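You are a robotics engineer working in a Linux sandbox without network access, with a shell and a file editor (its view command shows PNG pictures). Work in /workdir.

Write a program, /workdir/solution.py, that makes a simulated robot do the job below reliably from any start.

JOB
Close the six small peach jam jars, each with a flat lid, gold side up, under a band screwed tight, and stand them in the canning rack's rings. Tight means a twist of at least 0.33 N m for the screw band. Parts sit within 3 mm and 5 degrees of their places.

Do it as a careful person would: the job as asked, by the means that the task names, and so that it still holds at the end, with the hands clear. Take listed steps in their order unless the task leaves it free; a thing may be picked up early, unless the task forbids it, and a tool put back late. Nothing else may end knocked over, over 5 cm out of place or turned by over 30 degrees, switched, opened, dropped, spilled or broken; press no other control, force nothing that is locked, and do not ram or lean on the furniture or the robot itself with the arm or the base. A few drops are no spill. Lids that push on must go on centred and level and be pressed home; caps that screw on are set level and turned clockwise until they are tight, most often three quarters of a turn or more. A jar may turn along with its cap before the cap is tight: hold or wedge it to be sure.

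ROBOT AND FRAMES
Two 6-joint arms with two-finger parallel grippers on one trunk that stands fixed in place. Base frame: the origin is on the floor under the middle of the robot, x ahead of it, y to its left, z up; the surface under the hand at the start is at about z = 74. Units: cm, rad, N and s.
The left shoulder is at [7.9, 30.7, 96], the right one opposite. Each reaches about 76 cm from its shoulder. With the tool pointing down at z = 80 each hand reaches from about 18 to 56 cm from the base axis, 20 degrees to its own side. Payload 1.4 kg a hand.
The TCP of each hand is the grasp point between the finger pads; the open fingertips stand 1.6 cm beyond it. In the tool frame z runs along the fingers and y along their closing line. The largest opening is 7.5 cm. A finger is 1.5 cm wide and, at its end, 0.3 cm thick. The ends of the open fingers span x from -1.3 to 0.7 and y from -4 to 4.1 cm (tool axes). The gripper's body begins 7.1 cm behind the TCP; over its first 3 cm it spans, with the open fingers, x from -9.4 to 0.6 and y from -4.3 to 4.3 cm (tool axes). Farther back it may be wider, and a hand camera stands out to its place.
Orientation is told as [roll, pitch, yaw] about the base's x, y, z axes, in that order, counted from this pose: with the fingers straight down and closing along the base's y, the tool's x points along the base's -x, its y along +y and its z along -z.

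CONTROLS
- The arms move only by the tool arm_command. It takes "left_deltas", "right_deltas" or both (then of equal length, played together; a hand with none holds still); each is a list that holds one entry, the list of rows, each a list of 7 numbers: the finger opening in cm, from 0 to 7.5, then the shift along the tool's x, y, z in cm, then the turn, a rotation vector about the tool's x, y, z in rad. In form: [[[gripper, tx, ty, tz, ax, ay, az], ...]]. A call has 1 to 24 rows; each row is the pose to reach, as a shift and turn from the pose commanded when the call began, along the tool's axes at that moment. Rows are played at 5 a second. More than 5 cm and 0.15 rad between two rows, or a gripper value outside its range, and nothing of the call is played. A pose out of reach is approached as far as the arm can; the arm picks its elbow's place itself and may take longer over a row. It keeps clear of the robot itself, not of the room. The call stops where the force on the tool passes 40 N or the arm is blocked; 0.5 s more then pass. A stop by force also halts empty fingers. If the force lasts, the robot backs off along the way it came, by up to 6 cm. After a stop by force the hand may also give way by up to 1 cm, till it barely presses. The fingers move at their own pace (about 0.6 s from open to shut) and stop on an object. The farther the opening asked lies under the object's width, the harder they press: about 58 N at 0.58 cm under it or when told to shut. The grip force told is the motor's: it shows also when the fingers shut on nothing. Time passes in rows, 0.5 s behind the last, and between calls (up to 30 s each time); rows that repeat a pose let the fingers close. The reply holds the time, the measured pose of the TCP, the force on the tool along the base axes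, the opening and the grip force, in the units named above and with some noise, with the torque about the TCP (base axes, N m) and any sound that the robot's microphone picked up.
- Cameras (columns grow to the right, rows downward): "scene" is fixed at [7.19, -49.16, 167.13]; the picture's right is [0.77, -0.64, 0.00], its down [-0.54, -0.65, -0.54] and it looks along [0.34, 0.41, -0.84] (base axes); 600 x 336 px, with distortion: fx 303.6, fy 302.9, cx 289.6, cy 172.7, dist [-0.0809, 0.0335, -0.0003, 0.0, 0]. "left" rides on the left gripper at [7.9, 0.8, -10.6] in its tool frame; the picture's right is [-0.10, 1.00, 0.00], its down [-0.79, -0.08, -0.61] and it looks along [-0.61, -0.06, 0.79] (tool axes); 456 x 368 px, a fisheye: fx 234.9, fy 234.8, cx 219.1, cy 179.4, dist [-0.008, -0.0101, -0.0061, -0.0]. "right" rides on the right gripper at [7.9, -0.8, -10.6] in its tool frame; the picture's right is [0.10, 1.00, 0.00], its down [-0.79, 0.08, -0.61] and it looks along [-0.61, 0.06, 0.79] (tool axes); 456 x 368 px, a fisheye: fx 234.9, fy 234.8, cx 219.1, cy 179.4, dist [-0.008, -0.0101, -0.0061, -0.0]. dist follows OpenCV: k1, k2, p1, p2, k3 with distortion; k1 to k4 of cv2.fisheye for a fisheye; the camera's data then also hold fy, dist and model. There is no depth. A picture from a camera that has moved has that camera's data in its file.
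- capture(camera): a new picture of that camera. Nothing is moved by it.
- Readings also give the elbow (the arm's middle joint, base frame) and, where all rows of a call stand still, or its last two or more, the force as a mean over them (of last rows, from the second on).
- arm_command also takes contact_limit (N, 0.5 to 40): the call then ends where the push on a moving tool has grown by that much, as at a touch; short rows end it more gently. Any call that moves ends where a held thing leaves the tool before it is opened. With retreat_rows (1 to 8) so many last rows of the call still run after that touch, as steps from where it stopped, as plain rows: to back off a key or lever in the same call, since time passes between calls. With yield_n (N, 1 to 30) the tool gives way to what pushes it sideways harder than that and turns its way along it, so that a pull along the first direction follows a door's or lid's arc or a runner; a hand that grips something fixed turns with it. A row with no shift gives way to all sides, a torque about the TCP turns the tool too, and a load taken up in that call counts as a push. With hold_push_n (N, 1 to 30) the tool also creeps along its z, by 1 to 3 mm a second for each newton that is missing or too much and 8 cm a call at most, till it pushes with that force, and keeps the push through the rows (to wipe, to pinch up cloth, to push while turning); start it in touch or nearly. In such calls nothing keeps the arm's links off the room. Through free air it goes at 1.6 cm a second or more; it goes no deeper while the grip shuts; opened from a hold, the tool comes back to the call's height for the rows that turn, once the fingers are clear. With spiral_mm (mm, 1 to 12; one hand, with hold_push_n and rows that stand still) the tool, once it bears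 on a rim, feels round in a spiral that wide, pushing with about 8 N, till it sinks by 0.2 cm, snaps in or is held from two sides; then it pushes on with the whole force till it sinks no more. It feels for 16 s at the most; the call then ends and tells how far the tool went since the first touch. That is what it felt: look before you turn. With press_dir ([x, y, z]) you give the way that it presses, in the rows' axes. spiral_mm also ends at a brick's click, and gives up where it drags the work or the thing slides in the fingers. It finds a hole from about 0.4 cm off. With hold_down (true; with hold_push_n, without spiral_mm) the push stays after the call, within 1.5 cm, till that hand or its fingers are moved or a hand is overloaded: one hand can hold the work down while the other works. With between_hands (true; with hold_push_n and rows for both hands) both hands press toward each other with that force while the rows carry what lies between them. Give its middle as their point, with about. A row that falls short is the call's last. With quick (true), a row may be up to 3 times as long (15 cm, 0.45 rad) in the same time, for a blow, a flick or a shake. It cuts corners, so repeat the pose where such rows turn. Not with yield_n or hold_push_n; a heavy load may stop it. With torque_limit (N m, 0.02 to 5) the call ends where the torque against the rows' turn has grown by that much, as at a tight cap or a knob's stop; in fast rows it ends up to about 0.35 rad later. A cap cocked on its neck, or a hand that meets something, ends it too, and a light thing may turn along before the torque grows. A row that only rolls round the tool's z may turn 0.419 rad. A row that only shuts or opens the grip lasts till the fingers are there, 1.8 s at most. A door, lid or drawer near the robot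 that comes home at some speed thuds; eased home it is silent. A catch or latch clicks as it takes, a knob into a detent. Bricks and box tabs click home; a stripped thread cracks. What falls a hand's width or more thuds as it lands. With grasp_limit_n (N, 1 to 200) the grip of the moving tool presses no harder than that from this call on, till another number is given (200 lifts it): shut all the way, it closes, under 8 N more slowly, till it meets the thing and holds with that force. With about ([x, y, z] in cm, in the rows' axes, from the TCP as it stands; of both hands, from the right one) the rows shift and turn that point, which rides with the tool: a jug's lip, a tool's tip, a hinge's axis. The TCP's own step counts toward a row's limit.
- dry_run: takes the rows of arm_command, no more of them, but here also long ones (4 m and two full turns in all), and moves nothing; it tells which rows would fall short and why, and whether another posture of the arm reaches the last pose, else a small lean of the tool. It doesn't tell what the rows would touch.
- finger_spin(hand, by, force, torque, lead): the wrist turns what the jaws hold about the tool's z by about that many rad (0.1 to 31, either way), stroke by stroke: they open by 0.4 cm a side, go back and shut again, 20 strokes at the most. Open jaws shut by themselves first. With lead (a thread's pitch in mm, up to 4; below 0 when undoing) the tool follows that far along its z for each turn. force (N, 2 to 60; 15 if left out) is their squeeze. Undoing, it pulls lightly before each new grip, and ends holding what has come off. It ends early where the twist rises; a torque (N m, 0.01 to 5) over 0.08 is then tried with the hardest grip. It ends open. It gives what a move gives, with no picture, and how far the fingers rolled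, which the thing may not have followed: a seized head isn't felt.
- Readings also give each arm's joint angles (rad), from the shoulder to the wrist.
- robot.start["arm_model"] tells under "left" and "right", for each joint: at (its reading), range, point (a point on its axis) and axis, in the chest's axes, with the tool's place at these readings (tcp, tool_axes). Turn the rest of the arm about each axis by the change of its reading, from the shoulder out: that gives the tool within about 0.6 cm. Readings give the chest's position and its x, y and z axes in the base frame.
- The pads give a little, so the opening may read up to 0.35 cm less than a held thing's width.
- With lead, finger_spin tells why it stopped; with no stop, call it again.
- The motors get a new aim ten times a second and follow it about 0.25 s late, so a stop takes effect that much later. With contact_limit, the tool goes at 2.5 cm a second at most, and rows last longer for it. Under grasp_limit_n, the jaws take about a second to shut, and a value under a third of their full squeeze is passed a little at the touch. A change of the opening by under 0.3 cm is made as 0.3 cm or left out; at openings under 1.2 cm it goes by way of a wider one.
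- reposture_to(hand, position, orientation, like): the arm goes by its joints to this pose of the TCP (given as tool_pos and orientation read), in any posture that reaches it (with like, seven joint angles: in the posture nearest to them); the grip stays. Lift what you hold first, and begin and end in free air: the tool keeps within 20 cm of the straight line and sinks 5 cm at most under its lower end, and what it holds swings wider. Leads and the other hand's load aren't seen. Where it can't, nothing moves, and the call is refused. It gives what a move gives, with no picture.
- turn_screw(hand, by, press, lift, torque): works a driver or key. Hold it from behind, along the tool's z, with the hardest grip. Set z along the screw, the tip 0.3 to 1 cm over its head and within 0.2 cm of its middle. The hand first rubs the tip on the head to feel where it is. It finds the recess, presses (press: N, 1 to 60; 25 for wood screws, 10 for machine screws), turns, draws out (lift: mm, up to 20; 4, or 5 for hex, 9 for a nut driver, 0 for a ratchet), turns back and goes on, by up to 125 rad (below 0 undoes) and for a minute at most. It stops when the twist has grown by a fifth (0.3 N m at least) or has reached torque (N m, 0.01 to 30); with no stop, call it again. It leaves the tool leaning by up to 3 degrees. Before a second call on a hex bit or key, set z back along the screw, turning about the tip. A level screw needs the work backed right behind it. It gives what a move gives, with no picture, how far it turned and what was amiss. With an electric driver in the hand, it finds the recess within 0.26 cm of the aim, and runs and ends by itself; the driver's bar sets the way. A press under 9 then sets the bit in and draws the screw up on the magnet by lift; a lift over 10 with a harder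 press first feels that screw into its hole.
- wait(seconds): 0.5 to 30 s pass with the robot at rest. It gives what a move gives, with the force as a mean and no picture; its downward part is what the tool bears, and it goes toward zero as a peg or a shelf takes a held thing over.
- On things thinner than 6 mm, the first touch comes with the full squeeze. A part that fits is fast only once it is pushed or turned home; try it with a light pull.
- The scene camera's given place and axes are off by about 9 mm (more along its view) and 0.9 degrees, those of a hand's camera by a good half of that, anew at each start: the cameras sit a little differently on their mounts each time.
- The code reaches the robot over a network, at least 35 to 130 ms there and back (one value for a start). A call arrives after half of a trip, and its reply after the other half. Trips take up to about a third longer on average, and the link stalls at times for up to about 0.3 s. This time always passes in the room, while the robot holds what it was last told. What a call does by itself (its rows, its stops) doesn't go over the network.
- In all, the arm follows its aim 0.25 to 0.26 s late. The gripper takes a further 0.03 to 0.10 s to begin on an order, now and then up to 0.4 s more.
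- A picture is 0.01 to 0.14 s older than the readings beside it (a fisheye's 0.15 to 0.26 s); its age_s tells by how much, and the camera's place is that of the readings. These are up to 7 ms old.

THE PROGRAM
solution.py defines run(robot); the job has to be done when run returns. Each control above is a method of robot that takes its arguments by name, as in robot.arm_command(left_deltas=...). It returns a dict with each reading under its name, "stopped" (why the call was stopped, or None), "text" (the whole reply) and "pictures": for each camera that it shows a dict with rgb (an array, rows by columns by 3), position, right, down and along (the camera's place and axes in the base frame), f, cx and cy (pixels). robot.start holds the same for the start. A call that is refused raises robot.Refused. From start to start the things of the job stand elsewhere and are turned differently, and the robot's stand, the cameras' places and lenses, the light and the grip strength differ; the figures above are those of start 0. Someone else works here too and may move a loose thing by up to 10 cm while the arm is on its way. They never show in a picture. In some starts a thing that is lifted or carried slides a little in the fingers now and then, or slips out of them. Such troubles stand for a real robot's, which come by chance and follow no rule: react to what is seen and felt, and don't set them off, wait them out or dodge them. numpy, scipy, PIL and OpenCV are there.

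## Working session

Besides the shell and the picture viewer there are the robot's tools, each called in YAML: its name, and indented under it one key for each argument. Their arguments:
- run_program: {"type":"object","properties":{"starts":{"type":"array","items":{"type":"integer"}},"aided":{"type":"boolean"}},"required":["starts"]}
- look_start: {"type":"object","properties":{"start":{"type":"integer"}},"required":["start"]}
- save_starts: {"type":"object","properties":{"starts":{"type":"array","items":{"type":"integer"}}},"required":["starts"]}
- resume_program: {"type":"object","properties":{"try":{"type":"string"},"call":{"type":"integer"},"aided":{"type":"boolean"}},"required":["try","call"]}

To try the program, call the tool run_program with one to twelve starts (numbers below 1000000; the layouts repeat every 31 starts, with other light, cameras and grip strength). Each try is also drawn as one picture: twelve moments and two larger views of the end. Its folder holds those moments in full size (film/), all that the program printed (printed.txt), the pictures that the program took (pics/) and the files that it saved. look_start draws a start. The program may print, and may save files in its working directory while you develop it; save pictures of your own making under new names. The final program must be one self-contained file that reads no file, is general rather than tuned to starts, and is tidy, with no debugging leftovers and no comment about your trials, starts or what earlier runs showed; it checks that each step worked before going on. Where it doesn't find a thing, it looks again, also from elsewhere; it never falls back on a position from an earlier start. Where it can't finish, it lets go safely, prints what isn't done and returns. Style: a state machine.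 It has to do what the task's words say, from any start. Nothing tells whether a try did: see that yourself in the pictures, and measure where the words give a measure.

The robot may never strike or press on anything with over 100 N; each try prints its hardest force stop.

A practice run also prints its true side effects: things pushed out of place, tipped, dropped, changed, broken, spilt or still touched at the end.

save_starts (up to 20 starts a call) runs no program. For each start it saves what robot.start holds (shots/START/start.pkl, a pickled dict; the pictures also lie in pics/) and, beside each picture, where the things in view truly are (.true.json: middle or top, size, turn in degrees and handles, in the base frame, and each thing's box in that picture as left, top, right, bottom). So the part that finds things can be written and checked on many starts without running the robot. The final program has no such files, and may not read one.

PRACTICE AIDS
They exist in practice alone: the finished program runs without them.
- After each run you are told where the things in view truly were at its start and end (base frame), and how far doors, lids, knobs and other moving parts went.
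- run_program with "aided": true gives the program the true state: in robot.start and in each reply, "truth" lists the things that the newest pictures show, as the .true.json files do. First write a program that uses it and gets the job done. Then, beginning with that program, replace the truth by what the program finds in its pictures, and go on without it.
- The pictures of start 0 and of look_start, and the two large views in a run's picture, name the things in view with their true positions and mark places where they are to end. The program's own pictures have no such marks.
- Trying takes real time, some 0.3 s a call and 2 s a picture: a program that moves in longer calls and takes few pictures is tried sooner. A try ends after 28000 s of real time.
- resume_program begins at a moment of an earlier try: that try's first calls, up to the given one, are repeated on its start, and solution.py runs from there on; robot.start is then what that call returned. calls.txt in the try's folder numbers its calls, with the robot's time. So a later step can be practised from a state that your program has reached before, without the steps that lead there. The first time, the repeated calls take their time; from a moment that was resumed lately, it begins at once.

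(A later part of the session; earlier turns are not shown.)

```bash
cd /workdir && cat src/i_job.py src/h_choose.py
```

```text
# ---------------------------------------------------------------- the job

PATIENCE = 25           # setbacks before the job is given up
MOST_STEPS = 160


class Job:
    """The state machine: each state is a method that does one step and returns the next state."""

    def __init__(self, robot):
        link = Link(robot)
        self.arms = self.left, self.right = [Arm(link, name) for name in ("left", "right")]
        self.scene = Scene()
        self.planner = Planner(self.scene, *self.arms)
        self.calibrated = False
        self.jar = self.move = None     # what the present step is about
        self.involved = []
        self.surveyed = False           # nothing has been touched since the last survey
        self.steps = self.setbacks = 0
        self.recoveries = 0             # tries at the present recovery

    def run(self):
        state = self.calibrate
        while state is not None:
            try:
                state = state()
            except (Setback, ValueError) as setback:        # a fit may also fail on a poor picture
                print(f"{state.__name__}: {setback}")
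                self.setbacks += 1
                for thing in self.involved:
                    thing.troubles += 1
                self.involved = []
                state = self.recover if self.calibrated else self.calibrate
                if self.setbacks >= PATIENCE + 3:
                    state = self.give_up

    def calibrate(self):
        scene = self.scene
        with scene.keeping_out(*TABLE_SPACE):
            for arm in self.arms:
                go_home(scene, arm)
            scene.rack = calibrate_arms(scene, self.arms)
            scene.ledge = measure_ledge(scene, self.arms)
        self.calibrated = True
        return self.survey

    def survey(self):
        """Look over the table; if something is missing, look again from other sides."""
        scene, known, pictures, sightings = self.scene, self.scene.things + self.scene.lost, [], []
        for arm in self.arms:
            go_home(scene, arm)
        for sweep in range(3):
            with scene.keeping_out(*TABLE_SPACE):
                fresh = [picture for arm in self.arms for picture in overview(scene, arm, sweep)]
            pictures += fresh
            sightings += [sighting for picture in fresh for sighting in sight_things(picture)]
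            self.check_rack(pictures)
            scene.update(known, find_things(pictures, sightings))
            if sweep:
                self.seek_missing(pictures)
            if scene.complete:
                break
        self.surveyed = True
        return self.decide

    def seek_missing(self, pictures):
        """Look in the survey's pictures for jars that have fallen over and for lids and bands that lie askew."""
        scene = self.scene
        for jar in list(scene.lost):
            pose = find_fallen(pictures, jar, scene.of(*JARS))
            if pose is not None:
                lay_down(jar, pose)
                scene.lost.remove(jar)
                scene.things = [thing for thing in scene.things if gap(thing.place, jar.place) > 5.0] + [jar]
        for kind, count in scene.needs().items():
            if len(scene.of(kind)) < count and len(scene.of(*JARS)) == COUNT:
                scene.things += find_strays(pictures, kind, scene.things)[:count - len(scene.of(kind))]

    def check_rack(self, pictures):
        views = [holes for holes in map(rack_holes, pictures) if len(holes)]
        if views and np.mean([is_astray(self.scene.rack, holes) for holes in views]) > 0.6:
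            rack = find_rack(views)
            if rack is not None:
                self.scene.rack = rack

    def decide(self):
        """Choose the next step: the jar that is furthest on comes first."""
        jars = [jar for jar in self.scene.of(*JARS) if not (jar.kind is CLOSED_JAR and jar.centred)]
        jars.sort(key=lambda jar: (jar.troubles // 4, jar.fallen is None, -JARS.index(jar.kind),
                                   self.right.chain.distance_to(jar.place)))
        if not jars:
            return self.finish if self.surveyed else self.survey
        self.steps += 1
        for foresight, self.jar in product((True, False), jars if self.steps < MOST_STEPS else []):
            for state, self.move in self.steps_for(self.jar, foresight):
                if self.move:
                    self.surveyed = False
                    return state
        return self.give_up if self.surveyed else self.survey

    def steps_for(self, jar, foresight):
        """The states that would bring a jar on, the best first, each with its move if one is found."""
        planner = self.planner
        yield self.examine, next((thing for thing in self.scene.things if thing.doubtful), None)
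        yield self.shift, planner.tidy_up()
        if jar.fallen is not None:
            yield self.raise_jar, planner.to_foot(jar)
        elif jar.kind is CLOSED_JAR and self.scene.ring_at(jar.place) is not None:
            yield self.check_in_ring if jar.off is None else self.centre_in_ring, planner.to_ring(jar)
        elif jar.kind is CLOSED_JAR:
            yield self.shift, planner.free_shut_in(self.scene.of(*JARS[:3], FLAT_LID, SCREW_BAND))
            yield self.stand_in_rack, planner.to_ring(jar)
            yield self.shift, planner.bring_out([jar], planner.to_ring)
        elif not planner.work_stroke(jar):
            yield self.shift, planner.bring_jar(jar, foresight)
            if not foresight:
                yield self.shift, planner.make_room(jar)
                yield self.shift, planner.bring_out([jar], lambda _: planner.bring_jar(jar, False))
        elif jar.kind is OPEN_JAR:
            yield self.put_lid, planner.lid_onto(jar)
            yield self.shift, planner.bring_jar(jar, True)
        elif jar.kind is LIDDED_JAR:
            yield self.put_band, planner.band_onto(jar)
            bands = planner.by_ease(SCREW_BAND)
            yield self.shift, planner.bring_out(bands, lambda band: planner.band_onto(jar, [band]))
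            if not any(map(planner.is_at_hand, bands)):
                yield self.shift, planner.bring_out(bands, planner.is_at_hand)
            yield self.put_band, planner.band_anyhow(jar)
            yield self.shift, planner.bring_out(bands, lambda _: planner.band_anyhow(jar))
        else:
            yield self.regrip_band, Move(self.right, Hold(jar, 0.0), planner.work_stroke(jar)[0], jar.place, 0.0)

    def begin(self, arm, *things):
        self.involved = list(things)
        for other in self.arms:
            if other is not arm:
                go_home(self.scene, other)

    def examine(self):
        """See how a lid or band lies that has turned up in a new place, or has given trouble."""
        thing = self.move
        thing.doubtful = False
        for arm in self.planner.nearer_first(thing.place):
            self.begin(arm, thing)
            pictures = list(close_views(self.scene, arm, thing))
            lid, band = (find_pose(pictures, kind, thing.place) for kind in (FLAT_LID, SCREW_BAND))
            is_band = band[0] > min(0.6, lid[0] + (0.1 if thing.kind is FLAT_LID else -0.1))
            kind, (merit, pose) = (SCREW_BAND, band) if is_band else (FLAT_LID, lid)
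            if merit > 0.4:
                thing.kind = kind
                self.scene.lay(thing, pose)
                return self.decide
        thing.troubles += 1
        return self.decide

    def shift(self):
        """Move a thing to a better place on the table."""
        move = self.move
        self.begin(move.arm, move.hold.thing)
        take(self.scene, move.arm, move.hold, move.pick)
        set_down(self.scene, move.arm, move.place, move.drop)
        return self.decide

    def put_lid(self):
        move = self.move
        self.begin(move.arm, move.hold.thing, self.jar)
        take(self.scene, move.arm, move.hold, move.pick)
        lay_lid(self.scene, move.arm, self.jar, move.drop)
        centre_lid(self.scene, move.arm, move.hold.thing, self.jar)
        self.scene.things.remove(move.hold.thing)
        return self.decide

    def put_band(self):
        move, jar = self.move, self.jar
        arm, hold = move.arm, move.hold
        self.begin(arm, hold.thing, jar)
        take(self.scene, arm, hold, move.pick)
        seat_band(self.scene, arm, jar, move.drop)
        self.scene.things.remove(hold.thing)
        jar.kind = BANDED_JAR
        if arm is self.right and hold.lean == 0.0 and move.drop in self.planner.work_stroke(jar)[:4]:
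            hold.thing, hold.origin = jar, (jar.place, move.drop)
            hold.in_tool = hold.in_tool @ upright(-THREAD_START * Z)
            return self.start_thread
        arm.relax()
        let_go(arm, 3.0)
        return self.decide

    def regrip_band(self):
        move = self.move
        self.begin(move.arm, self.jar)
        grasp(self.scene, move.arm, move.hold, move.pick)
        press_down(move.arm)
        return self.start_thread

    def start_thread(self):
        """Turn the band as far as one stroke goes, and lift the jar by it."""
        arm, hold = self.right, self.right.hold
        stroke = self.planner.work_stroke(self.jar) or [hold.origin[1]]
        turn_band(arm, [hold.origin[1], stroke[-1]])
        hold.in_tool = hold.in_tool @ upright((self.jar.place[2] - arm.held_pose[2, 3]) * Z)
        hold.origin = arm.held_pose[:3, 3], stroke[-1]
        lift(self.scene, arm)
        return self.screw_tight

    def screw_tight(self):
        tighten(self.scene, self.right, self.left)
        put_back(self.scene, self.right)
        return self.decide

    def stand_in_rack(self):
        move = self.move
        self.begin(move.arm, self.jar)
        take(self.scene, move.arm, move.hold, move.pick)
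        set_down(self.scene, move.arm, move.place, move.drop)
        return self.check_in_ring

    def centre_in_ring(self):
        move = self.move
        self.begin(move.arm, self.jar)
        self.jar.nudges += 1
        nudge(self.scene, move.arm, move.hold, move.pick, -self.jar.off)
        return self.check_in_ring

    def check_in_ring(self):
        self.begin(self.move.arm, self.jar)
        self.jar.off = measure_in_ring(self.scene, self.move.arm, self.jar)
        return self.decide

    def raise_jar(self):
        arm, grip = self.move
        self.begin(arm, self.jar)
        stand_up(self.scene, arm, self.jar, grip)
        return self.decide

    def recover(self):
        self.recoveries += 1
        self.clear_hands()
        self.recoveries = 0
        return self.survey if self.setbacks < PATIENCE else self.give_up

    def clear_hands(self):
        """Put back what is held and take the hands away."""
        scene = self.scene
        for arm in self.arms:
            arm.relax()
            holds = arm.hold is not None and arm.width > 5.5 and not arm.unburdened
            if holds and arm.held_pose[2, 3] > arm.hold.origin[0][2] + 0.8:
                if scene.room(apply(arm.pose, arm.hold.points), arm.hold.thing).min() < 1.0:
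                    arm.rise(2.0)
                put_back(scene, arm, skip=self.recoveries - 1)
            elif not is_home(arm):
                if arm.hold is not None:
                    arm.hold.thing.place = np.r_[arm.held_pose[:2, 3], arm.hold.thing.place[2]]
                let_go(arm, 0.0)
                while scene.room(apply(arm.pose, HAND)).min() < 1.5 and arm.pose[2, 3] < CLEAR - 3:
                    arm.rise(2.0)
            go_home(scene, arm)

    def finish(self):
        if len(self.scene.of(*JARS)) < COUNT:
            return self.give_up
        print("All six jars are closed tight and stand in the rack.")
        return None

    def give_up(self):
        for self.recoveries in (1, 2, 3):
            with suppress(Setback):
                self.clear_hands()
                break
        jars = self.scene.of(*JARS)
        print(f"Not done: {COUNT - sum(jar.kind is CLOSED_JAR for jar in jars)} of the jars are not closed tight, "
              f"{COUNT - sum(jar.centred for jar in jars)} do not stand in the rack.")
        return None


def run(robot):
    Job(robot).run()
# ---------------------------------------------------------------- choosing the next move

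class Planner:
    """Finds moves for the two arms. The right hand turns the bands, pointing straight down."""

    def __init__(self, scene, left, right):
        self.scene, self.left, self.right = scene, left, right

    def nearer_first(self, place):
        return sorted((self.left, self.right), key=lambda arm: arm.chain.distance_to(place))

    def by_ease(self, kind):
        chain = self.right.chain
        return sorted(self.scene.of(kind), key=lambda thing: (thing.troubles, chain.distance_to(thing.place)))

    def work_stroke(self, jar, margin=0.0):
        """The swings through which a band can be turned on the jar where it stands; none if they are too few."""
        if self.scene.ring_at(jar.place) is not None or self.right.chain.distance_to(jar.place) > 44:
            return []
        hold = Hold(Thing(SCREW_BAND, jar.place), 0.0)
        stroke = self.scene.stroke(self.right, hold, jar.place + THREAD_END * Z, jar, 3.5, push=PRESS, margin=margin)
        return stroke if len(stroke) >= (6 if jar.kind is BANDED_JAR else 14) else []

    def band_onto(self, jar, bands=None):
        """A move of a band on to the jar with the grip that can go on to turn it, or None."""
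        stroke = self.work_stroke(jar)
        for band in bands or self.by_ease(SCREW_BAND):
            hold = Hold(band, 0.0)
            for pick in self.scene.swings(self.right, hold, band.place, bend=0.55)[band.troubles:band.troubles + 3]:
                move = Move(self.right, hold, pick, jar.place + THREAD_START * Z, stroke[0])
                if self.scene.has_route(move):
                    return move
        return None

    def band_anyhow(self, jar):
        return self.band_onto(jar) or self.first_move(self.by_ease(SCREW_BAND), jar.place + THREAD_START * Z)

    def lid_onto(self, jar):
        return self.first_move(self.by_ease(FLAT_LID), jar.place + LID_SEAT * Z)

    def first_move(self, things, place):
        for thing in things:
            for move in self.scene.moves(self.nearer_first(place), thing, [place]):
                return move
        return None

    def is_at_hand(self, thing):
        """Whether the right hand can take the thing in some way."""
        return any(self.scene.swings(self.right, Hold(thing, lean), thing.place) for lean in LEANS)

    def is_shut_in(self, thing):
        """Whether a full rack would leave no hand the room to take the thing."""
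        scene, grips = self.scene, product((self.right, self.left), [Hold(thing, lean) for lean in LEANS])
        with scene.with_only([Thing(CLOSED_JAR, ring) for ring in scene.rings]):
            return not any(scene.swings(arm, hold, thing.place, margin=0.3) for arm, hold in grips)

    def free_shut_in(self, others):
        """A move that brings out one of these things if it would be shut in, or None."""
        return self.bring_out(filter(self.is_shut_in, others), lambda thing: not self.is_shut_in(thing))

    def best_spots(self, thing, cost, count):
        """The cheapest free spots for a thing; the cost may depend on their distances from the two shoulders."""
        places, spare = self.scene.spots(thing)
        costs = cost(places, self.left.chain.distance_to(places), self.right.chain.distance_to(places))
        costs = np.where(gap(places, thing.place) > 2.5, costs - np.minimum(spare, 7.0), np.inf)
        return best_apart(places, costs, count)

    def relay(self, thing, spots, usable, wise):
        """A move of the thing to the first of these spots at which it is usable and wise to have it, or None."""
        def holds_at(place, test):
            with self.scene.supposing(thing, place):
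                return test()

        places = (place for place in spots if holds_at(place, usable))
        moves = self.scene.moves(self.nearer_first(thing.place), thing, places)
        return next((move for move in moves if holds_at(move.place, wise)), None)

    def work_spots(self, jar):
        def cost(places, left, right):
            ease = 0.15 * np.abs(right - 30) + 0.3 * np.maximum(left - 52, 0)
            return np.where((right > 17) & (right < 43), ease, np.inf)

        return self.best_spots(jar, cost, 30)

    def bring_jar(self, jar, foresight):
        """A move of the jar to where it can be closed; with foresight, only to where nothing then blocks the rest."""
        def wise():
            lid = jar.kind is not OPEN_JAR or self.lid_onto(jar)
            band = jar.kind is BANDED_JAR or self.band_anyhow(jar)
            with self.scene.supposing(jar, jar.place, CLOSED_JAR):
                return lid and band and self.to_ring(jar)

        if not foresight:
            return self.relay(jar, self.work_spots(jar), lambda: self.work_stroke(jar), lambda: True)
        return self.relay(jar, self.work_spots(jar), lambda: self.work_stroke(jar, margin=0.6), wise)

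    def bring_out(self, things, usable):
        """A move of an awkwardly placed thing into the open, to where it is usable, or None."""
        def cost(places, left, right):
            cramped = np.maximum(self.scene.ledge + 12 - places[:, 0], 0)
            return np.where(np.minimum(left, right) < 55, 0.2 * np.maximum(left, right) + cramped, np.inf)

        moves = (self.relay(thing, self.best_spots(thing, cost, 200), lambda: True, lambda: usable(thing))
                 for thing in things)
        return next(filter(None, moves), None)

    def make_room(self, jar):
        """A move that helps to clear the best spot for closing the jar, or None."""
        scene = self.scene
        loose = [thing for thing in scene.things
                 if thing is not jar and scene.off_board(thing.place) > 0 and scene.ring_at(thing.place) is None]
        with scene.with_only([thing for thing in scene.things if thing not in loose]):
            spots = [spot for spot in self.work_spots(jar) if self.work_stroke(Thing(jar.kind, spot))]
        near = [thing for thing in loose if spots and gap(thing.place, spots[0]) < 13.0]
        near.sort(key=lambda thing: gap(thing.place, spots[0]))
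        return self.bring_out(near, lambda thing: gap(thing.place, spots[0]) > 14.0)

    def tidy_up(self):
        """A move of a lid that lies askew on to a free post, or of such a band on to the table, or None."""
        scene = self.scene
        askew = [thing for thing in scene.things if thing.slope is not None and thing.troubles < 5]
        for thing in sorted(askew, key=lambda thing: -thing.place[2]):
            others = [other for other in scene.things if other is not thing]
            posts = [post for post in scene.posts if all(gap(post, other.place) > 7.5 for other in others)]
            moves = scene.moves(self.nearer_first(thing.place), thing, sorted(posts, key=lambda post: post[0]))
            move = next(moves, None) if thing.kind is FLAT_LID else self.bring_out([thing], self.is_at_hand)
            if move is not None:
                return move
        return None

    def to_foot(self, jar):
        """An arm and a grip that can stand a fallen jar up, if need be dragging its foot into the open, or None."""
        scene, options = self.scene, []
        for drag, lean, turn in product((0.0, 2.5, 5.0, 7.5), LEANS, (0.0, np.pi)):
            poses = rising_poses(jar, turn, lean, drag)
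            place = apply(poses[-1], HOLD)
            spare = min(scene.room(place - np.outer([0, 9], Z), jar, floor=False).min() - 3.6, place[0] - scene.front)
            way = np.vstack([raised(poses[0], [6.5, 3.0]), poses[::3], raised(poses[-1], [0.0, 4.0])])
            for arm in self.nearer_first(jar.place):
                if scene.allows(arm, way[None], jar)[0]:
                    stretch = np.maximum(EASY_BEND - arm.chain.bend(way), 0).max()
                    cost = abs(lean) + 0.1 * drag + 0.1 * turn + 2.5 * stretch + 2 * max(0.5 - spare, 0)
                    options.append((cost, arm, (turn, lean, drag)))
        return min(options, key=lambda option: option[0])[1:] if options else None

    def to_ring(self, jar):
        """A move of the jar into its ring or else a free one: the far ones first, since the hand comes in low."""
        scene = self.scene
        own = scene.ring_at(jar.place)
        others = [thing for thing in scene.things if thing is not jar]
        free = [ring for ring in scene.rings if all(gap(ring, other.place) > 6.0 for other in others)]
        for ring in [own] if own is not None else sorted(free, key=lambda ring: -ring[0] - 0.4 * gap(ring, jar.place)):
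            for move in scene.moves(self.nearer_first(ring), jar, [ring]):
                return move
        return None
```

```bash
cd /workdir && cat src/e_plan.py
```

```text
# ---------------------------------------------------------------- planning grips and ways

COUNT = 6
RING_TOP = TABLE + 3.2
TABLE_SPACE = (45.0, 0.0), 100.0, TABLE + 11.5      # a column that holds all the things, wherever they are
TABLE_REACH = 51.0                          # things stand safely this far to either side of the rack
RINGS = np.array([[x, y, RACK_FLOOR - PLATE] for x in (-9.65, 0.0, 9.65) for y in (-4.8, 4.8)])
HOLD = np.array([-0.3, 0.0, 0.75])          # a held thing's axis goes through this point of the tool,
LID_HOLD = np.array([0.1, 0.0, 1.35])       # and a lid's through this one
STRAY_TIP = 0.3                             # from this far over a stray lid's foot the fingertips feel their way down
PRESS = 8.0                                 # N, on a band while it finds its thread
DIP = 1.3                                   # a load may pass this much lower than it is aimed
TIP_CORNERS = np.array([[0.65, 0.0, 1.6], [-1.0, 0.0, 1.6]])
SIGHT = np.array([-0.26, 0.0, 0.966])       # the middle of the camera's clear view, in the tool's axes,
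SIGHT_PAST = np.array([-0.14, 0.0, 0.99])   # and of its view past a held thing
LEANS = (0.3, 0.45, 0.15, 0.6, 0.75, 0.0, 0.9, 1.05, 1.2, -0.15, -0.3, -0.45, -0.6)
SWINGS = np.array([0.0, 0.25, -0.25, 0.5, -0.5, 0.8, -0.8, 1.1, -1.1, 1.45, -1.45, 1.8, -1.8])
LEAST_BEND, EASY_BEND = 0.3, 0.9            # of the elbow: a stretched arm moves and feels less exactly
FULL_STROKE = np.linspace(1.9, -1.9, 20)


def hand_points():
    """Points on the open hand with its wrist and camera, in the tool's frame."""
    points = [(x, 0.0, -12.4) for x in (0.0, 2.0, 4.0, 6.0)]
    points += product((6.9, 9.7), (-2.2, 0.0, 2.2), (-13.7, -10.8))
    for z, back, side in ((1.6, -1.0, 4.1), (0.0, -2.3, 4.3), (-2.0, -3.9, 4.7), (-3.5, -5.4, 5.4),
                          (-5.0, -9.4, 7.2), (-7.0, -9.4, 7.2), (-9.0, -9.4, 4.5)):
        across = (-side, side) if z > -4 else np.linspace(-side, side, 5)
        points += product(np.linspace(back, 0.65, int((0.65 - back) / 2.5) + 2), across, [z])
    wrist = [circle(r, z, 8) - [4.4, 0, 0] for r, z in ((3, -13), (3, -17), (3.5, -21), (4.5, -25), (4.5, -29))]
    return np.vstack([points, *wrist])


HAND = hand_points()
LEEWAY = np.minimum(0.05 + 0.15 * (1.6 - HAND[:, 2]), 0.9)


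def ledge_room(points, ledge):
    return np.maximum(points[..., 0] - ledge, np.abs(points[..., 2] - np.mean(LEDGE_LEVELS)) - np.ptp(LEDGE_LEVELS) / 2)


def body_room(points):
    """How far each point is from the ledge and the arms' feet, where the robot itself takes them to be."""
    x, y, z = np.moveaxis(points, -1, 0)
    return np.minimum(ledge_room(points, LEDGE), np.maximum(np.hypot(x - 6, np.abs(y) - 30) - 7.1, z - 102))


class Hold:
    """A thing and its pose in the tool's frame."""

    def __init__(self, thing, lean, tip=None):
        self.thing, self.lean = thing, lean
        R = tool_axes(0.0, lean)
        if tip is None:
            tip = STRAY_TIP if thing.stray else thing.kind.tip
        point = LID_HOLD if thing.kind is FLAT_LID and lean > 0 else HOLD
        self.in_tool = frame(R.T, point + R[2] * (min((TIP_CORNERS - point) @ R[2]) - tip))
        self.origin = None              # the place and the swing at which it was taken
        self.slid = 0.0                 # how much lower it may hang

    def pose(self, arm, place, swing):
        """The tool's pose with the thing at this place, upright or as it lies, swung off the line from the shoulder."""
        slope = self.thing.pose[:3, :3] if np.array_equal(place, self.thing.place) else np.eye(3)
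        return frame(slope @ about("z", arm.chain.heading_to(place) + swing), place) @ inverse(self.in_tool)

    @property
    def points(self):
        kind = self.thing.kind
        levels = np.linspace(-self.slid, kind.height, 3)
        return apply(self.in_tool, np.vstack([circle(kind.radius, z, 12) for z in levels]))


@dataclass
class Move:
    """A plan to carry a thing to a place."""
    arm: Arm
    hold: Hold
    pick: float         # the tool's swing where it takes the thing
    place: np.ndarray
    drop: float         # and where it puts it


def covered_kind(known, looks_banded, spare_bands):
    """How far on a covered jar is. A band is hard to tell from afar, so the number of loose ones must agree."""
    if known is OPEN_JAR or (known is BANDED_JAR and not looks_banded and spare_bands > 0):
        return LIDDED_JAR
    return BANDED_JAR if known is LIDDED_JAR and looks_banded and spare_bands < 0 else known


class Scene:
    """What stands on the table and round it, and the free ways between."""

    def __init__(self):
        self.rack, self.ledge = upright([60.0, 8.0, PLATE]), LEDGE      # until they are measured
        self.things = []
        self.lost = []                  # jars that the last survey has missed
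        self.posts, self.board = [], None      # the board's pose, and half its length and width
        self.barriers = []              # upright columns to keep out of: place, radius and top
        self.footholds = []             # every place where a thing has stood: the table is there

    def of(self, *kinds):
        return [thing for thing in self.things if thing.kind in kinds]

    @property
    def rings(self):
        return apply(self.rack, RINGS)

    def ring_at(self, place):
        return next((ring for ring in self.rings if gap(ring, place) < 2.0), None)

    def off_board(self, places):
        if self.board is None:
            return np.full(np.shape(places)[:-1], np.inf)
        return (np.abs(apply(inverse(self.board[0]), places)[..., :2]) - self.board[1]).max(axis=-1)

    def standing(self, place):
        """The place at the nearest of the levels on which things stand there."""
        ground = BOARD if self.off_board(place) < 0 else TABLE if self.ring_at(place) is None else RACK_FLOOR
        levels = np.array([ground, POST, TABLE + LID_SEAT])
        return np.r_[place[:2], levels[np.argmin(np.abs(levels - place[2]))]]

    @property
    def front(self):
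        """From this x on, a carried thing is surely over the table."""
        return min((mark[0] for mark in self.footholds + self.posts), default=0.0) - 1.0

    def update(self, known, seen):
        """Take over what a survey has found, with what is known of those things."""
        jars, untouched = [thing for thing in seen if thing.kind in JARS][:COUNT], not known
        spare_bands = sum(thing.kind is SCREW_BAND for thing in seen) - sum(old.kind in JARS[:2] for old in known)
        for thing in sorted(seen, key=lambda thing: min((gap(thing.place, old.place) for old in known), default=0)):
            alike = [old for old in known if old.kind is thing.kind or (old.kind in JARS and thing.kind in JARS)]
            old = min(alike, key=lambda old: gap(old.place, thing.place), default=None)
            if old is None or gap(old.place, thing.place) > 12.0:
                old = Thing(BANDED_JAR if thing.kind is CLOSED_JAR else thing.kind, thing.place)
                old.doubtful = thing.stray or not untouched
            known = [other for other in known if other is not old]
            thing.troubles, thing.nudges = old.troubles, old.nudges
            thing.off = old.off if gap(old.place, thing.place) < 0.8 else None
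            if thing.kind in JARS:
                thing.place[2] = TABLE if self.ring_at(thing.place) is None else RACK_FLOOR
                if thing.kind is not OPEN_JAR:
                    thing.kind = covered_kind(old.kind, thing.kind is CLOSED_JAR, spare_bands)
            elif old.doubtful or old.troubles or np.any(np.abs(old.place - thing.place) > [1.2, 1.2, 2.5]):
                thing.doubtful = True
            else:
                thing.place, thing.slope = old.place, old.slope
        self.things, self.lost = jars, [old for old in known if old.kind in JARS][:COUNT - len(jars)]
        for kind, count in self.needs().items():
            self.things += [thing for thing in seen if thing.kind is kind][:count]
        for thing in self.things:
            if not thing.doubtful:
                self.mark(thing.place)

    def lay(self, thing, pose):
        """Take over how a lid or band was found to lie; it may turn out to be one that is known."""
        place = self.standing(pose[:3, 3])
        if any(other is not thing and np.linalg.norm(other.place - pose[:3, 3]) < 0.8 for other in self.of(thing.kind)):
            self.things.remove(thing)
        elif np.hypot(*pose[:2, 2]) < 0.08 and abs(place[2] - pose[2, 3]) < 0.35:
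            thing.place, thing.slope = place, None
            self.mark(place)
        else:
            thing.place, thing.slope = pose[:3, 3], pose[:3, :3]

    def mark(self, place):
        """Keep in mind that a thing has stood here, on a post or on the table."""
        if place[2] < BOARD and all(gap(place, mark) > 3.0 for mark in self.footholds):
            self.footholds.append(place)
        elif place[2] == POST and len(self.posts) < COUNT and all(gap(place, post) > 8.0 for post in self.posts):
            self.posts.append(place)
            middle, size, turn = cv2.minAreaRect(np.array(self.posts, np.float32)[:, :2].copy())
            self.board = frame(about("z", np.radians(turn)), [*middle, BOARD]), np.array(size) / 2 + 3.8

    def needs(self):
        """How many loose lids and bands there must be."""
        return {FLAT_LID: COUNT - len(self.of(*JARS[1:])), SCREW_BAND: COUNT - len(self.of(*JARS[2:]))}

    @property
    def complete(self):
        return len(self.of(*JARS)) == COUNT and all(len(self.of(kind)) >= count for kind, count in self.needs().items())

    @contextmanager
    def keeping_out(self, place, radius, top):
        self.barriers.append((place, radius, top))
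        try:
            yield
        finally:
            self.barriers.pop()

    @contextmanager
    def supposing(self, thing, place, kind=None):
        """For planning ahead: the scene with one thing elsewhere, or further on."""
        before = thing.place, thing.kind, thing.slope
        thing.place, thing.kind, thing.slope = place, kind or thing.kind, None
        try:
            yield
        finally:
            thing.place, thing.kind, thing.slope = before

    @contextmanager
    def with_only(self, things):
        before, self.things = self.things, things
        try:
            yield
        finally:
            self.things = before

    def room(self, points, without=None, floor=True):
        """How far each point is from the nearest obstacle, but for the thing left out."""
        x, y, z = np.moveaxis(points, -1, 0).copy()
        along, across, _ = np.moveaxis(np.abs(apply(inverse(self.rack), points)), -1, 0)
        rack = np.minimum(np.maximum(along - 14.2, across - 9.2), np.maximum(along - 17, across - 4))
        room = np.minimum.reduce([
            np.maximum(rack, z - RING_TOP),
            np.maximum(self.off_board(points), z - BOARD),
            ledge_room(points, self.ledge),
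            np.maximum(np.interp(y, *self.back()) + 0.4 * (z - TABLE) - x, np.abs(y - self.rack[1, 3]) - 38),
            z - TABLE + (0 if floor else 99)])
        columns = [(thing.place, thing.radius, thing.top[2]) for thing in self.things if thing is not without]
        columns += [(post, 2.3, POST) for post in self.posts]
        columns += [((6 + self.ledge - LEDGE, side), 6.3, 106.0) for side in (-30, 30)]       # the shoulders
        low, high = np.array([[x.min(), y.min(), z.min()], [x.max(), y.max(), z.max()]]) + [[-3], [3]]
        for (u, v, *_), radius, top in columns + self.barriers:
            if low[2] < top and low[0] - radius < u < high[0] + radius and low[1] - radius < v < high[1] + radius:
                room = np.minimum(room, np.maximum(np.sqrt((x - u) ** 2 + (y - v) ** 2) - radius, z - top))
        return room

    def back(self):
        """For each y, the x up to which the table is free: the card stands behind the rack and the things."""
        ys = np.arange(-60.0, 80.0, 2.0)
        marks = np.array([self.rack[:3, 3], *self.footholds, *self.posts])
        behind_things = np.where(np.abs(ys[:, None] - marks[:, 1]) < 11, marks[:, 0] + 6.0, 0).max(axis=1)
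        return ys, np.maximum(behind_things, self.rack[0, 3] + np.abs(self.rack[0, :2]) @ [16.0, 9.2] + 5.5)

    def allows(self, arm, poses, without=None, margin=0.0, bend=LEAST_BEND, push=0.0):
        """For each run of poses: whether the arm reaches them all and the hand touches nothing there.

        The robot also refuses aims that lie in its own body, as they may while the hand presses."""
        good = arm.chain.reaches(poses, bend=bend).all(axis=-1)
        if good.any():
            poses = poses[good].reshape(-1, 4, 4)
            free = self.room(apply(poses, HAND), without) >= LEEWAY + margin
            free &= body_room(apply(arm.chain.aim(arm.chain.true_joints(poses), push), HAND)) > 0.1 * push
            good[good] = free.reshape(good.sum(), -1).all(axis=1)
        return good

    def swings(self, arm, hold, place, **demands):
        """The swings at which the hand can come down to hold a thing at this place, and lift it."""
        heights = np.linspace(0, max(self.lift(place), hold.thing.kind.hover) + 0.8, 3)
        poses = np.stack([raised(hold.pose(arm, place, SWINGS), height) for height in heights], axis=1)
        return list(SWINGS[self.allows(arm, poses, hold.thing, **demands)])

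    def lead(self, arm, hold, swing):
        """How far in front of a band, or behind it, the fingers can come down: they only just span its middle."""
        goal, kind = hold.pose(arm, hold.thing.place, swing), hold.thing.kind
        leads = np.outer([2.5, 2.0, -3.2, 1.5, 0.0] if kind.radius > 3.5 else [0.0], np.cross(goal[:3, 1], Z))
        ways = shifted(goal, leads[:, None] + np.outer([kind.hover + 0.5, kind.height - kind.tip - 0.6], Z))
        return next(iter(leads[self.allows(arm, ways, hold.thing, bend=0.55)]), leads[-1])

    def stroke(self, arm, hold, place, without, height=0.0, **demands):
        """The longest clockwise run of swings through which the hand can turn what it holds at this place."""
        poses = hold.pose(arm, place, FULL_STROKE)
        good = self.allows(arm, np.stack([poses, raised(poses, height)], axis=1), without, **demands)
        runs = np.split(np.arange(len(good)), np.flatnonzero(~good))
        return max((list(FULL_STROKE[run[good[run]]]) for run in runs), key=len)

    def lifted(self, arm, hold, place, swing):
        """The pose at which a thing is just clear of its place, and of the ledge."""
        forward = max(0.0, self.ledge + hold.thing.kind.radius + 1.8 - place[0])
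        return shifted(hold.pose(arm, place, swing), [forward, 0.0, self.lift(place) + hold.slid])

    def lift(self, place):
        return 2.5 if self.ring_at(place) is None else RING_TOP + 1.3 - RACK_FLOOR

    def clearance(self, poses, ends, hold, spare=1.8):
        """For each pose of a way: whether the hand and its load have room to spare, and whether they at least pass."""
        travelled = np.linalg.norm(poses[..., None, :3, 3] - ends[:, :3, 3], axis=-1)

        def clear(points, dip, spare):
            least, room = (self.room(apply(T, points) - dip * Z, hold and hold.thing).min(-1) for T in (ends, poses))
            wishes = (least + 0.15 * travelled).min(axis=-1), least.min()
            return np.array([room + 0.15 >= np.minimum(wish, spare) for wish in wishes])

        if hold is None:
            return clear(HAND, 0.0, spare)
        return clear(np.vstack([HAND, hold.points]), 0.0, spare) & clear(hold.points[:12], DIP, 0.6)

    def low_route(self, arm, start, goal, hold):
        """The rows that carry a jar close over the table, round the other jars rather than over them, or None."""
        chain, jar, ends = arm.chain, hold.thing, np.array([start, goal])
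        held = ends @ hold.in_tool
        places = held[:, :3, 3]
        if jar.kind not in JARS or places[:, 2].max() > RING_TOP + 2.5 or gap(*places) < 3.0:
            return None
        swings = np.angle((held[:, 0, 0] + 1j * held[:, 1, 0]) / np.exp(1j * chain.heading_to(places)))

        def poses_at(spots):
            behind, ahead = gap(spots, places[0]), gap(spots, places[1])
            return hold.pose(arm, spots, (swings[0] * ahead + swings[1] * behind) / (ahead + behind))

        cells = AREA[::4, ::4] + (RING_TOP + 1.8) * Z
        free = (cells[..., 0] > self.front) & chain.reaches(poses_at(cells), margin=0.2)
        free |= gap(cells[:, :, None], places).min(axis=-1) < 3.0
        costs = np.full(free.shape, np.inf)
        low, high = (self.clearance(poses_at(cells[free] + rise * Z), ends, hold)[0] for rise in (0.0, 7.5))
        costs[free] = np.select([low, high], [1.0, 8.0], 60.0)
        path = cheapest_path(cells, costs + 2 * ramp(self.room(cells + 6 * Z, jar), 7.5, 5.0), *places)
        if path is None:
            return None
        levels, run = np.arange(2.5, 17.0, 0.5), np.r_[0, np.cumsum(gap(path[1:], path[:-1]))]
        path[:, 2] = TABLE
        roomy = self.clearance(poses_at(path[:, None] + levels[:, None] * Z), ends, hold)[0]
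        needs = np.where(roomy, levels[0], levels + 0.5).max(axis=1)
        path[:, 2] += np.max(needs - 0.8 * np.maximum(np.abs(run - run[:, None]) - 2.0, 0), axis=1)

        def way(share):
            return poses_at(np.stack([np.interp(share * run[-1], run, values) for values in path.T], axis=-1))

        first, last = way(np.array([0.0, 1.0]))
        rows = np.vstack([line(start, first, 1.5), paced(way, 2.0), line(last, goal, 1.5)])
        passable = chain.reaches(rows, 0.02, 0.15) & self.clearance(rows, ends, hold, 1.3)[1]
        return rows if passable.all() and roomy[:, -1].all() else None

    def route(self, arm, start, goal, hold=None):
        """The rows of the lowest free way over the things from start to goal, or None."""
        chain, ends = arm.chain, np.array([start, goal])
        heavy = hold is not None and hold.thing.kind in JARS
        radii = chain.distance_to(ends[:, :3, 3])

        def over(T, level, limit):
            """T at this level, drawn in to this radius and leant forward as far as the reach demands."""
            out, radius = (T[:3, 3] - chain.shoulder) * [1, 1, 0], chain.distance_to(T[:3, 3])
            place = [*(chain.shoulder + out * np.clip(radius, 23, limit) / radius)[:2], level]
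            leans = np.outer(np.arange(0.0, 0.35 if heavy else 0.8, 0.1), np.cross(out, Z) / radius)
            poses = frame(Rotation.from_rotvec(leans).as_matrix() @ T[:3, :3], place)
            return next(iter(poses[chain.reaches(poses, margin=0.02, bend=0.2)]), None)

        def straight_up(T, level):
            """A load is raised and lowered straight, so that it would fall back on its place if it slipped."""
            poses = raised(T, np.linspace(level - T[2, 3], 0, 8) if hold else [0.0])
            return next(iter(poses[chain.reaches(poses, margin=0.02, bend=0.2)]), T)

        makeshifts = []
        for rise, limit in [(None, 99), *product((0, 3, 6, 9, 12, 16), (99, 60, 52, 44, 36))]:
            if radii.max() < limit < 99:
                continue
            marks, level = [start, goal], ends[:, 2, 3].max() + (rise or 0)
            if rise is not None:
                marks[1:1] = straight_up(start, level), *(over(T, level, limit) for T in ends), straight_up(goal, level)
                if any(T is None for T in marks):
                    continue
            marks = [A for A, B in zip(marks, marks[1:]) if A is start or np.linalg.norm((B - A)[:3, 3]) > 0.5] + [goal]
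            marks[1:-1] = [T for T in marks[1:-1] if np.linalg.norm((T - start)[:3, 3]) > 0.5]
            rows = np.vstack([arm.sweep(A, B, 2.5 if heavy else 3.5) for A, B in zip(marks, marks[1:])])
            roomy, passable = map(all, self.clearance(rows, ends, hold))
            over_table = hold is None or rows[:, 0, 3].min() > min(self.front, *ends[:, 0, 3]) - 1.0
            if roomy and over_table:
                return rows
            if passable:
                makeshifts.append((not roomy, not over_table, len(makeshifts), rows))
        return min(makeshifts)[-1] if makeshifts else None

    def viewpoints(self, arm, thing, distance, axes):
        """Free poses from which the camera sees the thing's top unhidden; those with the given axes first."""
        wishes = sorted(product(LEANS, SWINGS), key=lambda wish: abs(wish[0] - 0.1) + 0.4 * abs(wish[1]))
        lean, swing = np.transpose(wishes)
        R = np.repeat([*axes, *tool_axes(arm.chain.heading_to(thing.place) + swing, lean)], 2, axis=0)
        sights = np.outer(np.resize([distance, distance + 7], len(R)), SIGHT_PAST if arm.hold else SIGHT)
        poses = frame(R, thing.top - np.einsum("nij,nj->ni", R, sights + arm.mount[:3, 3]))
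        for T in poses[arm.chain.reaches(poses)]:
            rays = np.linspace(thing.top + circle(2.5, 0, 6), apply(T, arm.mount[:3, 3]), 20)[3:]
            if self.allows(arm, T[None, None], margin=1.2)[0] and self.room(rays, thing).min() > 0:
                yield T

    def spots(self, thing):
        """Free places on the table for a thing, with the room to spare round it: little at the table's ends."""
        low, high = np.min(self.footholds + self.posts, axis=0), np.max(self.footholds + self.posts, axis=0)
        x, y = self.rack[:2, 3]
        xs = np.arange(min(low[0], x - np.abs(self.rack[0, :2]) @ [14.0, 9.2] + 3.0) - 0.5, max(high[0], x + 18.0))
        ys = np.arange(min(low[1], y - TABLE_REACH), max(high[1], y + TABLE_REACH))
        places = np.stack(np.meshgrid(xs, ys, [TABLE]), -1).reshape(-1, 3)
        spare = np.minimum(self.room(places - 9 * Z, thing, floor=False), places[:, 0] - self.ledge) - thing.kind.radius
        spare = np.where(np.all((places <= high) & (places[:, 1:2] >= low[1]), axis=1), spare, np.minimum(spare, 1.5))
        return places[spare > 1.0], spare[spare > 1.0]

    def moves(self, arms, thing, places):
        """For each of these places in turn, the handiest move of the thing to it, if one of the arms can manage it.

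        After trouble with the thing, it is gripped another way."""
        def handy(arm, hold, place):
            swings = np.array(self.swings(arm, hold, place))
            poses = raised(hold.pose(arm, place, swings), 4.0)
            stretch = np.maximum(EASY_BEND - arm.chain.bend(poses), 0)
            return sorted(zip(0.6 * np.abs(swings) + 2.5 * stretch + 0.5 * ~arm.can_halt(poses, hold), swings))[:3]

        holds = [Hold(thing, lean) for lean in LEANS]
        grips = [(arm, hold, handy(arm, hold, thing.place)) for arm, hold in product(arms, holds)]
        grips = [grip for grip in grips if grip[2]]
        ideal = 0.3 if thing.kind in JARS else 0.0      # flat things are measured best from straight above
        for place in places if grips else ():
            options = [(a + b + abs(hold.lean - ideal) + 0.2 * arms.index(arm), Move(arm, hold, pick, place, drop))
                       for arm, hold, picks in grips
                       for (a, pick), (b, drop) in product(picks, handy(arm, hold, place))]
            found = {}
            for _, move in sorted(options, key=lambda option: option[0])[:20 + 10 * (thing.troubles % 3)]:
                if len(found) <= thing.troubles % 3 and (move.arm, move.hold) not in found and self.has_route(move):
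                    found[move.arm, move.hold] = move
            yield from list(found.values())[-1:]

    def has_route(self, move):
        arm, hold = move.arm, move.hold
        ends = self.lifted(arm, hold, hold.thing.place, move.pick), self.lifted(arm, hold, move.place, move.drop)
        return self.route(arm, *ends, hold) is not None


def cheapest_path(cells, costs, start, goal):
    """A smooth line from start to goal through a grid of cells that cost this much to cross, or None."""
    here, there = (np.unravel_index(np.argmin(gap(cells, end)), costs.shape) for end in (start, goal))
    steps, totals = np.hypot(*np.mgrid[-1:2, -1:2]), np.full(costs.shape, np.inf)
    totals[there] = 0.0
    for _ in range(2 * max(costs.shape)):
        totals = np.minimum(totals, grey_erosion(totals, structure=-steps) + costs - 1)
    if np.isinf(totals[here]):
        return None
    path, totals = [start], np.pad(totals, 1, constant_values=np.inf)
    while here != there:
        around = totals[here[0]:here[0] + 3, here[1]:here[1] + 3] + np.where(steps > 0, steps, np.inf)
        here = tuple(np.add(here, np.unravel_index(np.argmin(around), (3, 3))) - 1)
        path.append(goal if here == there else cells[here])
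    chord = np.linspace(start, goal, len(path))
    bow = gaussian_filter1d(np.vstack([-(path - chord)[:0:-1], path - chord, -(path - chord)[-2::-1]]), 1.5, axis=0)
    return chord + bow[len(path) - 1:2 * len(path) - 1]


def best_apart(places, costs, count, apart=3.0):
    """The cheapest places that are not too near each other."""
    for _ in range(count):
        if not np.isfinite(costs).any():
            return
        place = places[np.argmin(costs)]
        costs = np.where(gap(places, place) < apart, np.inf, costs)
        yield place
```

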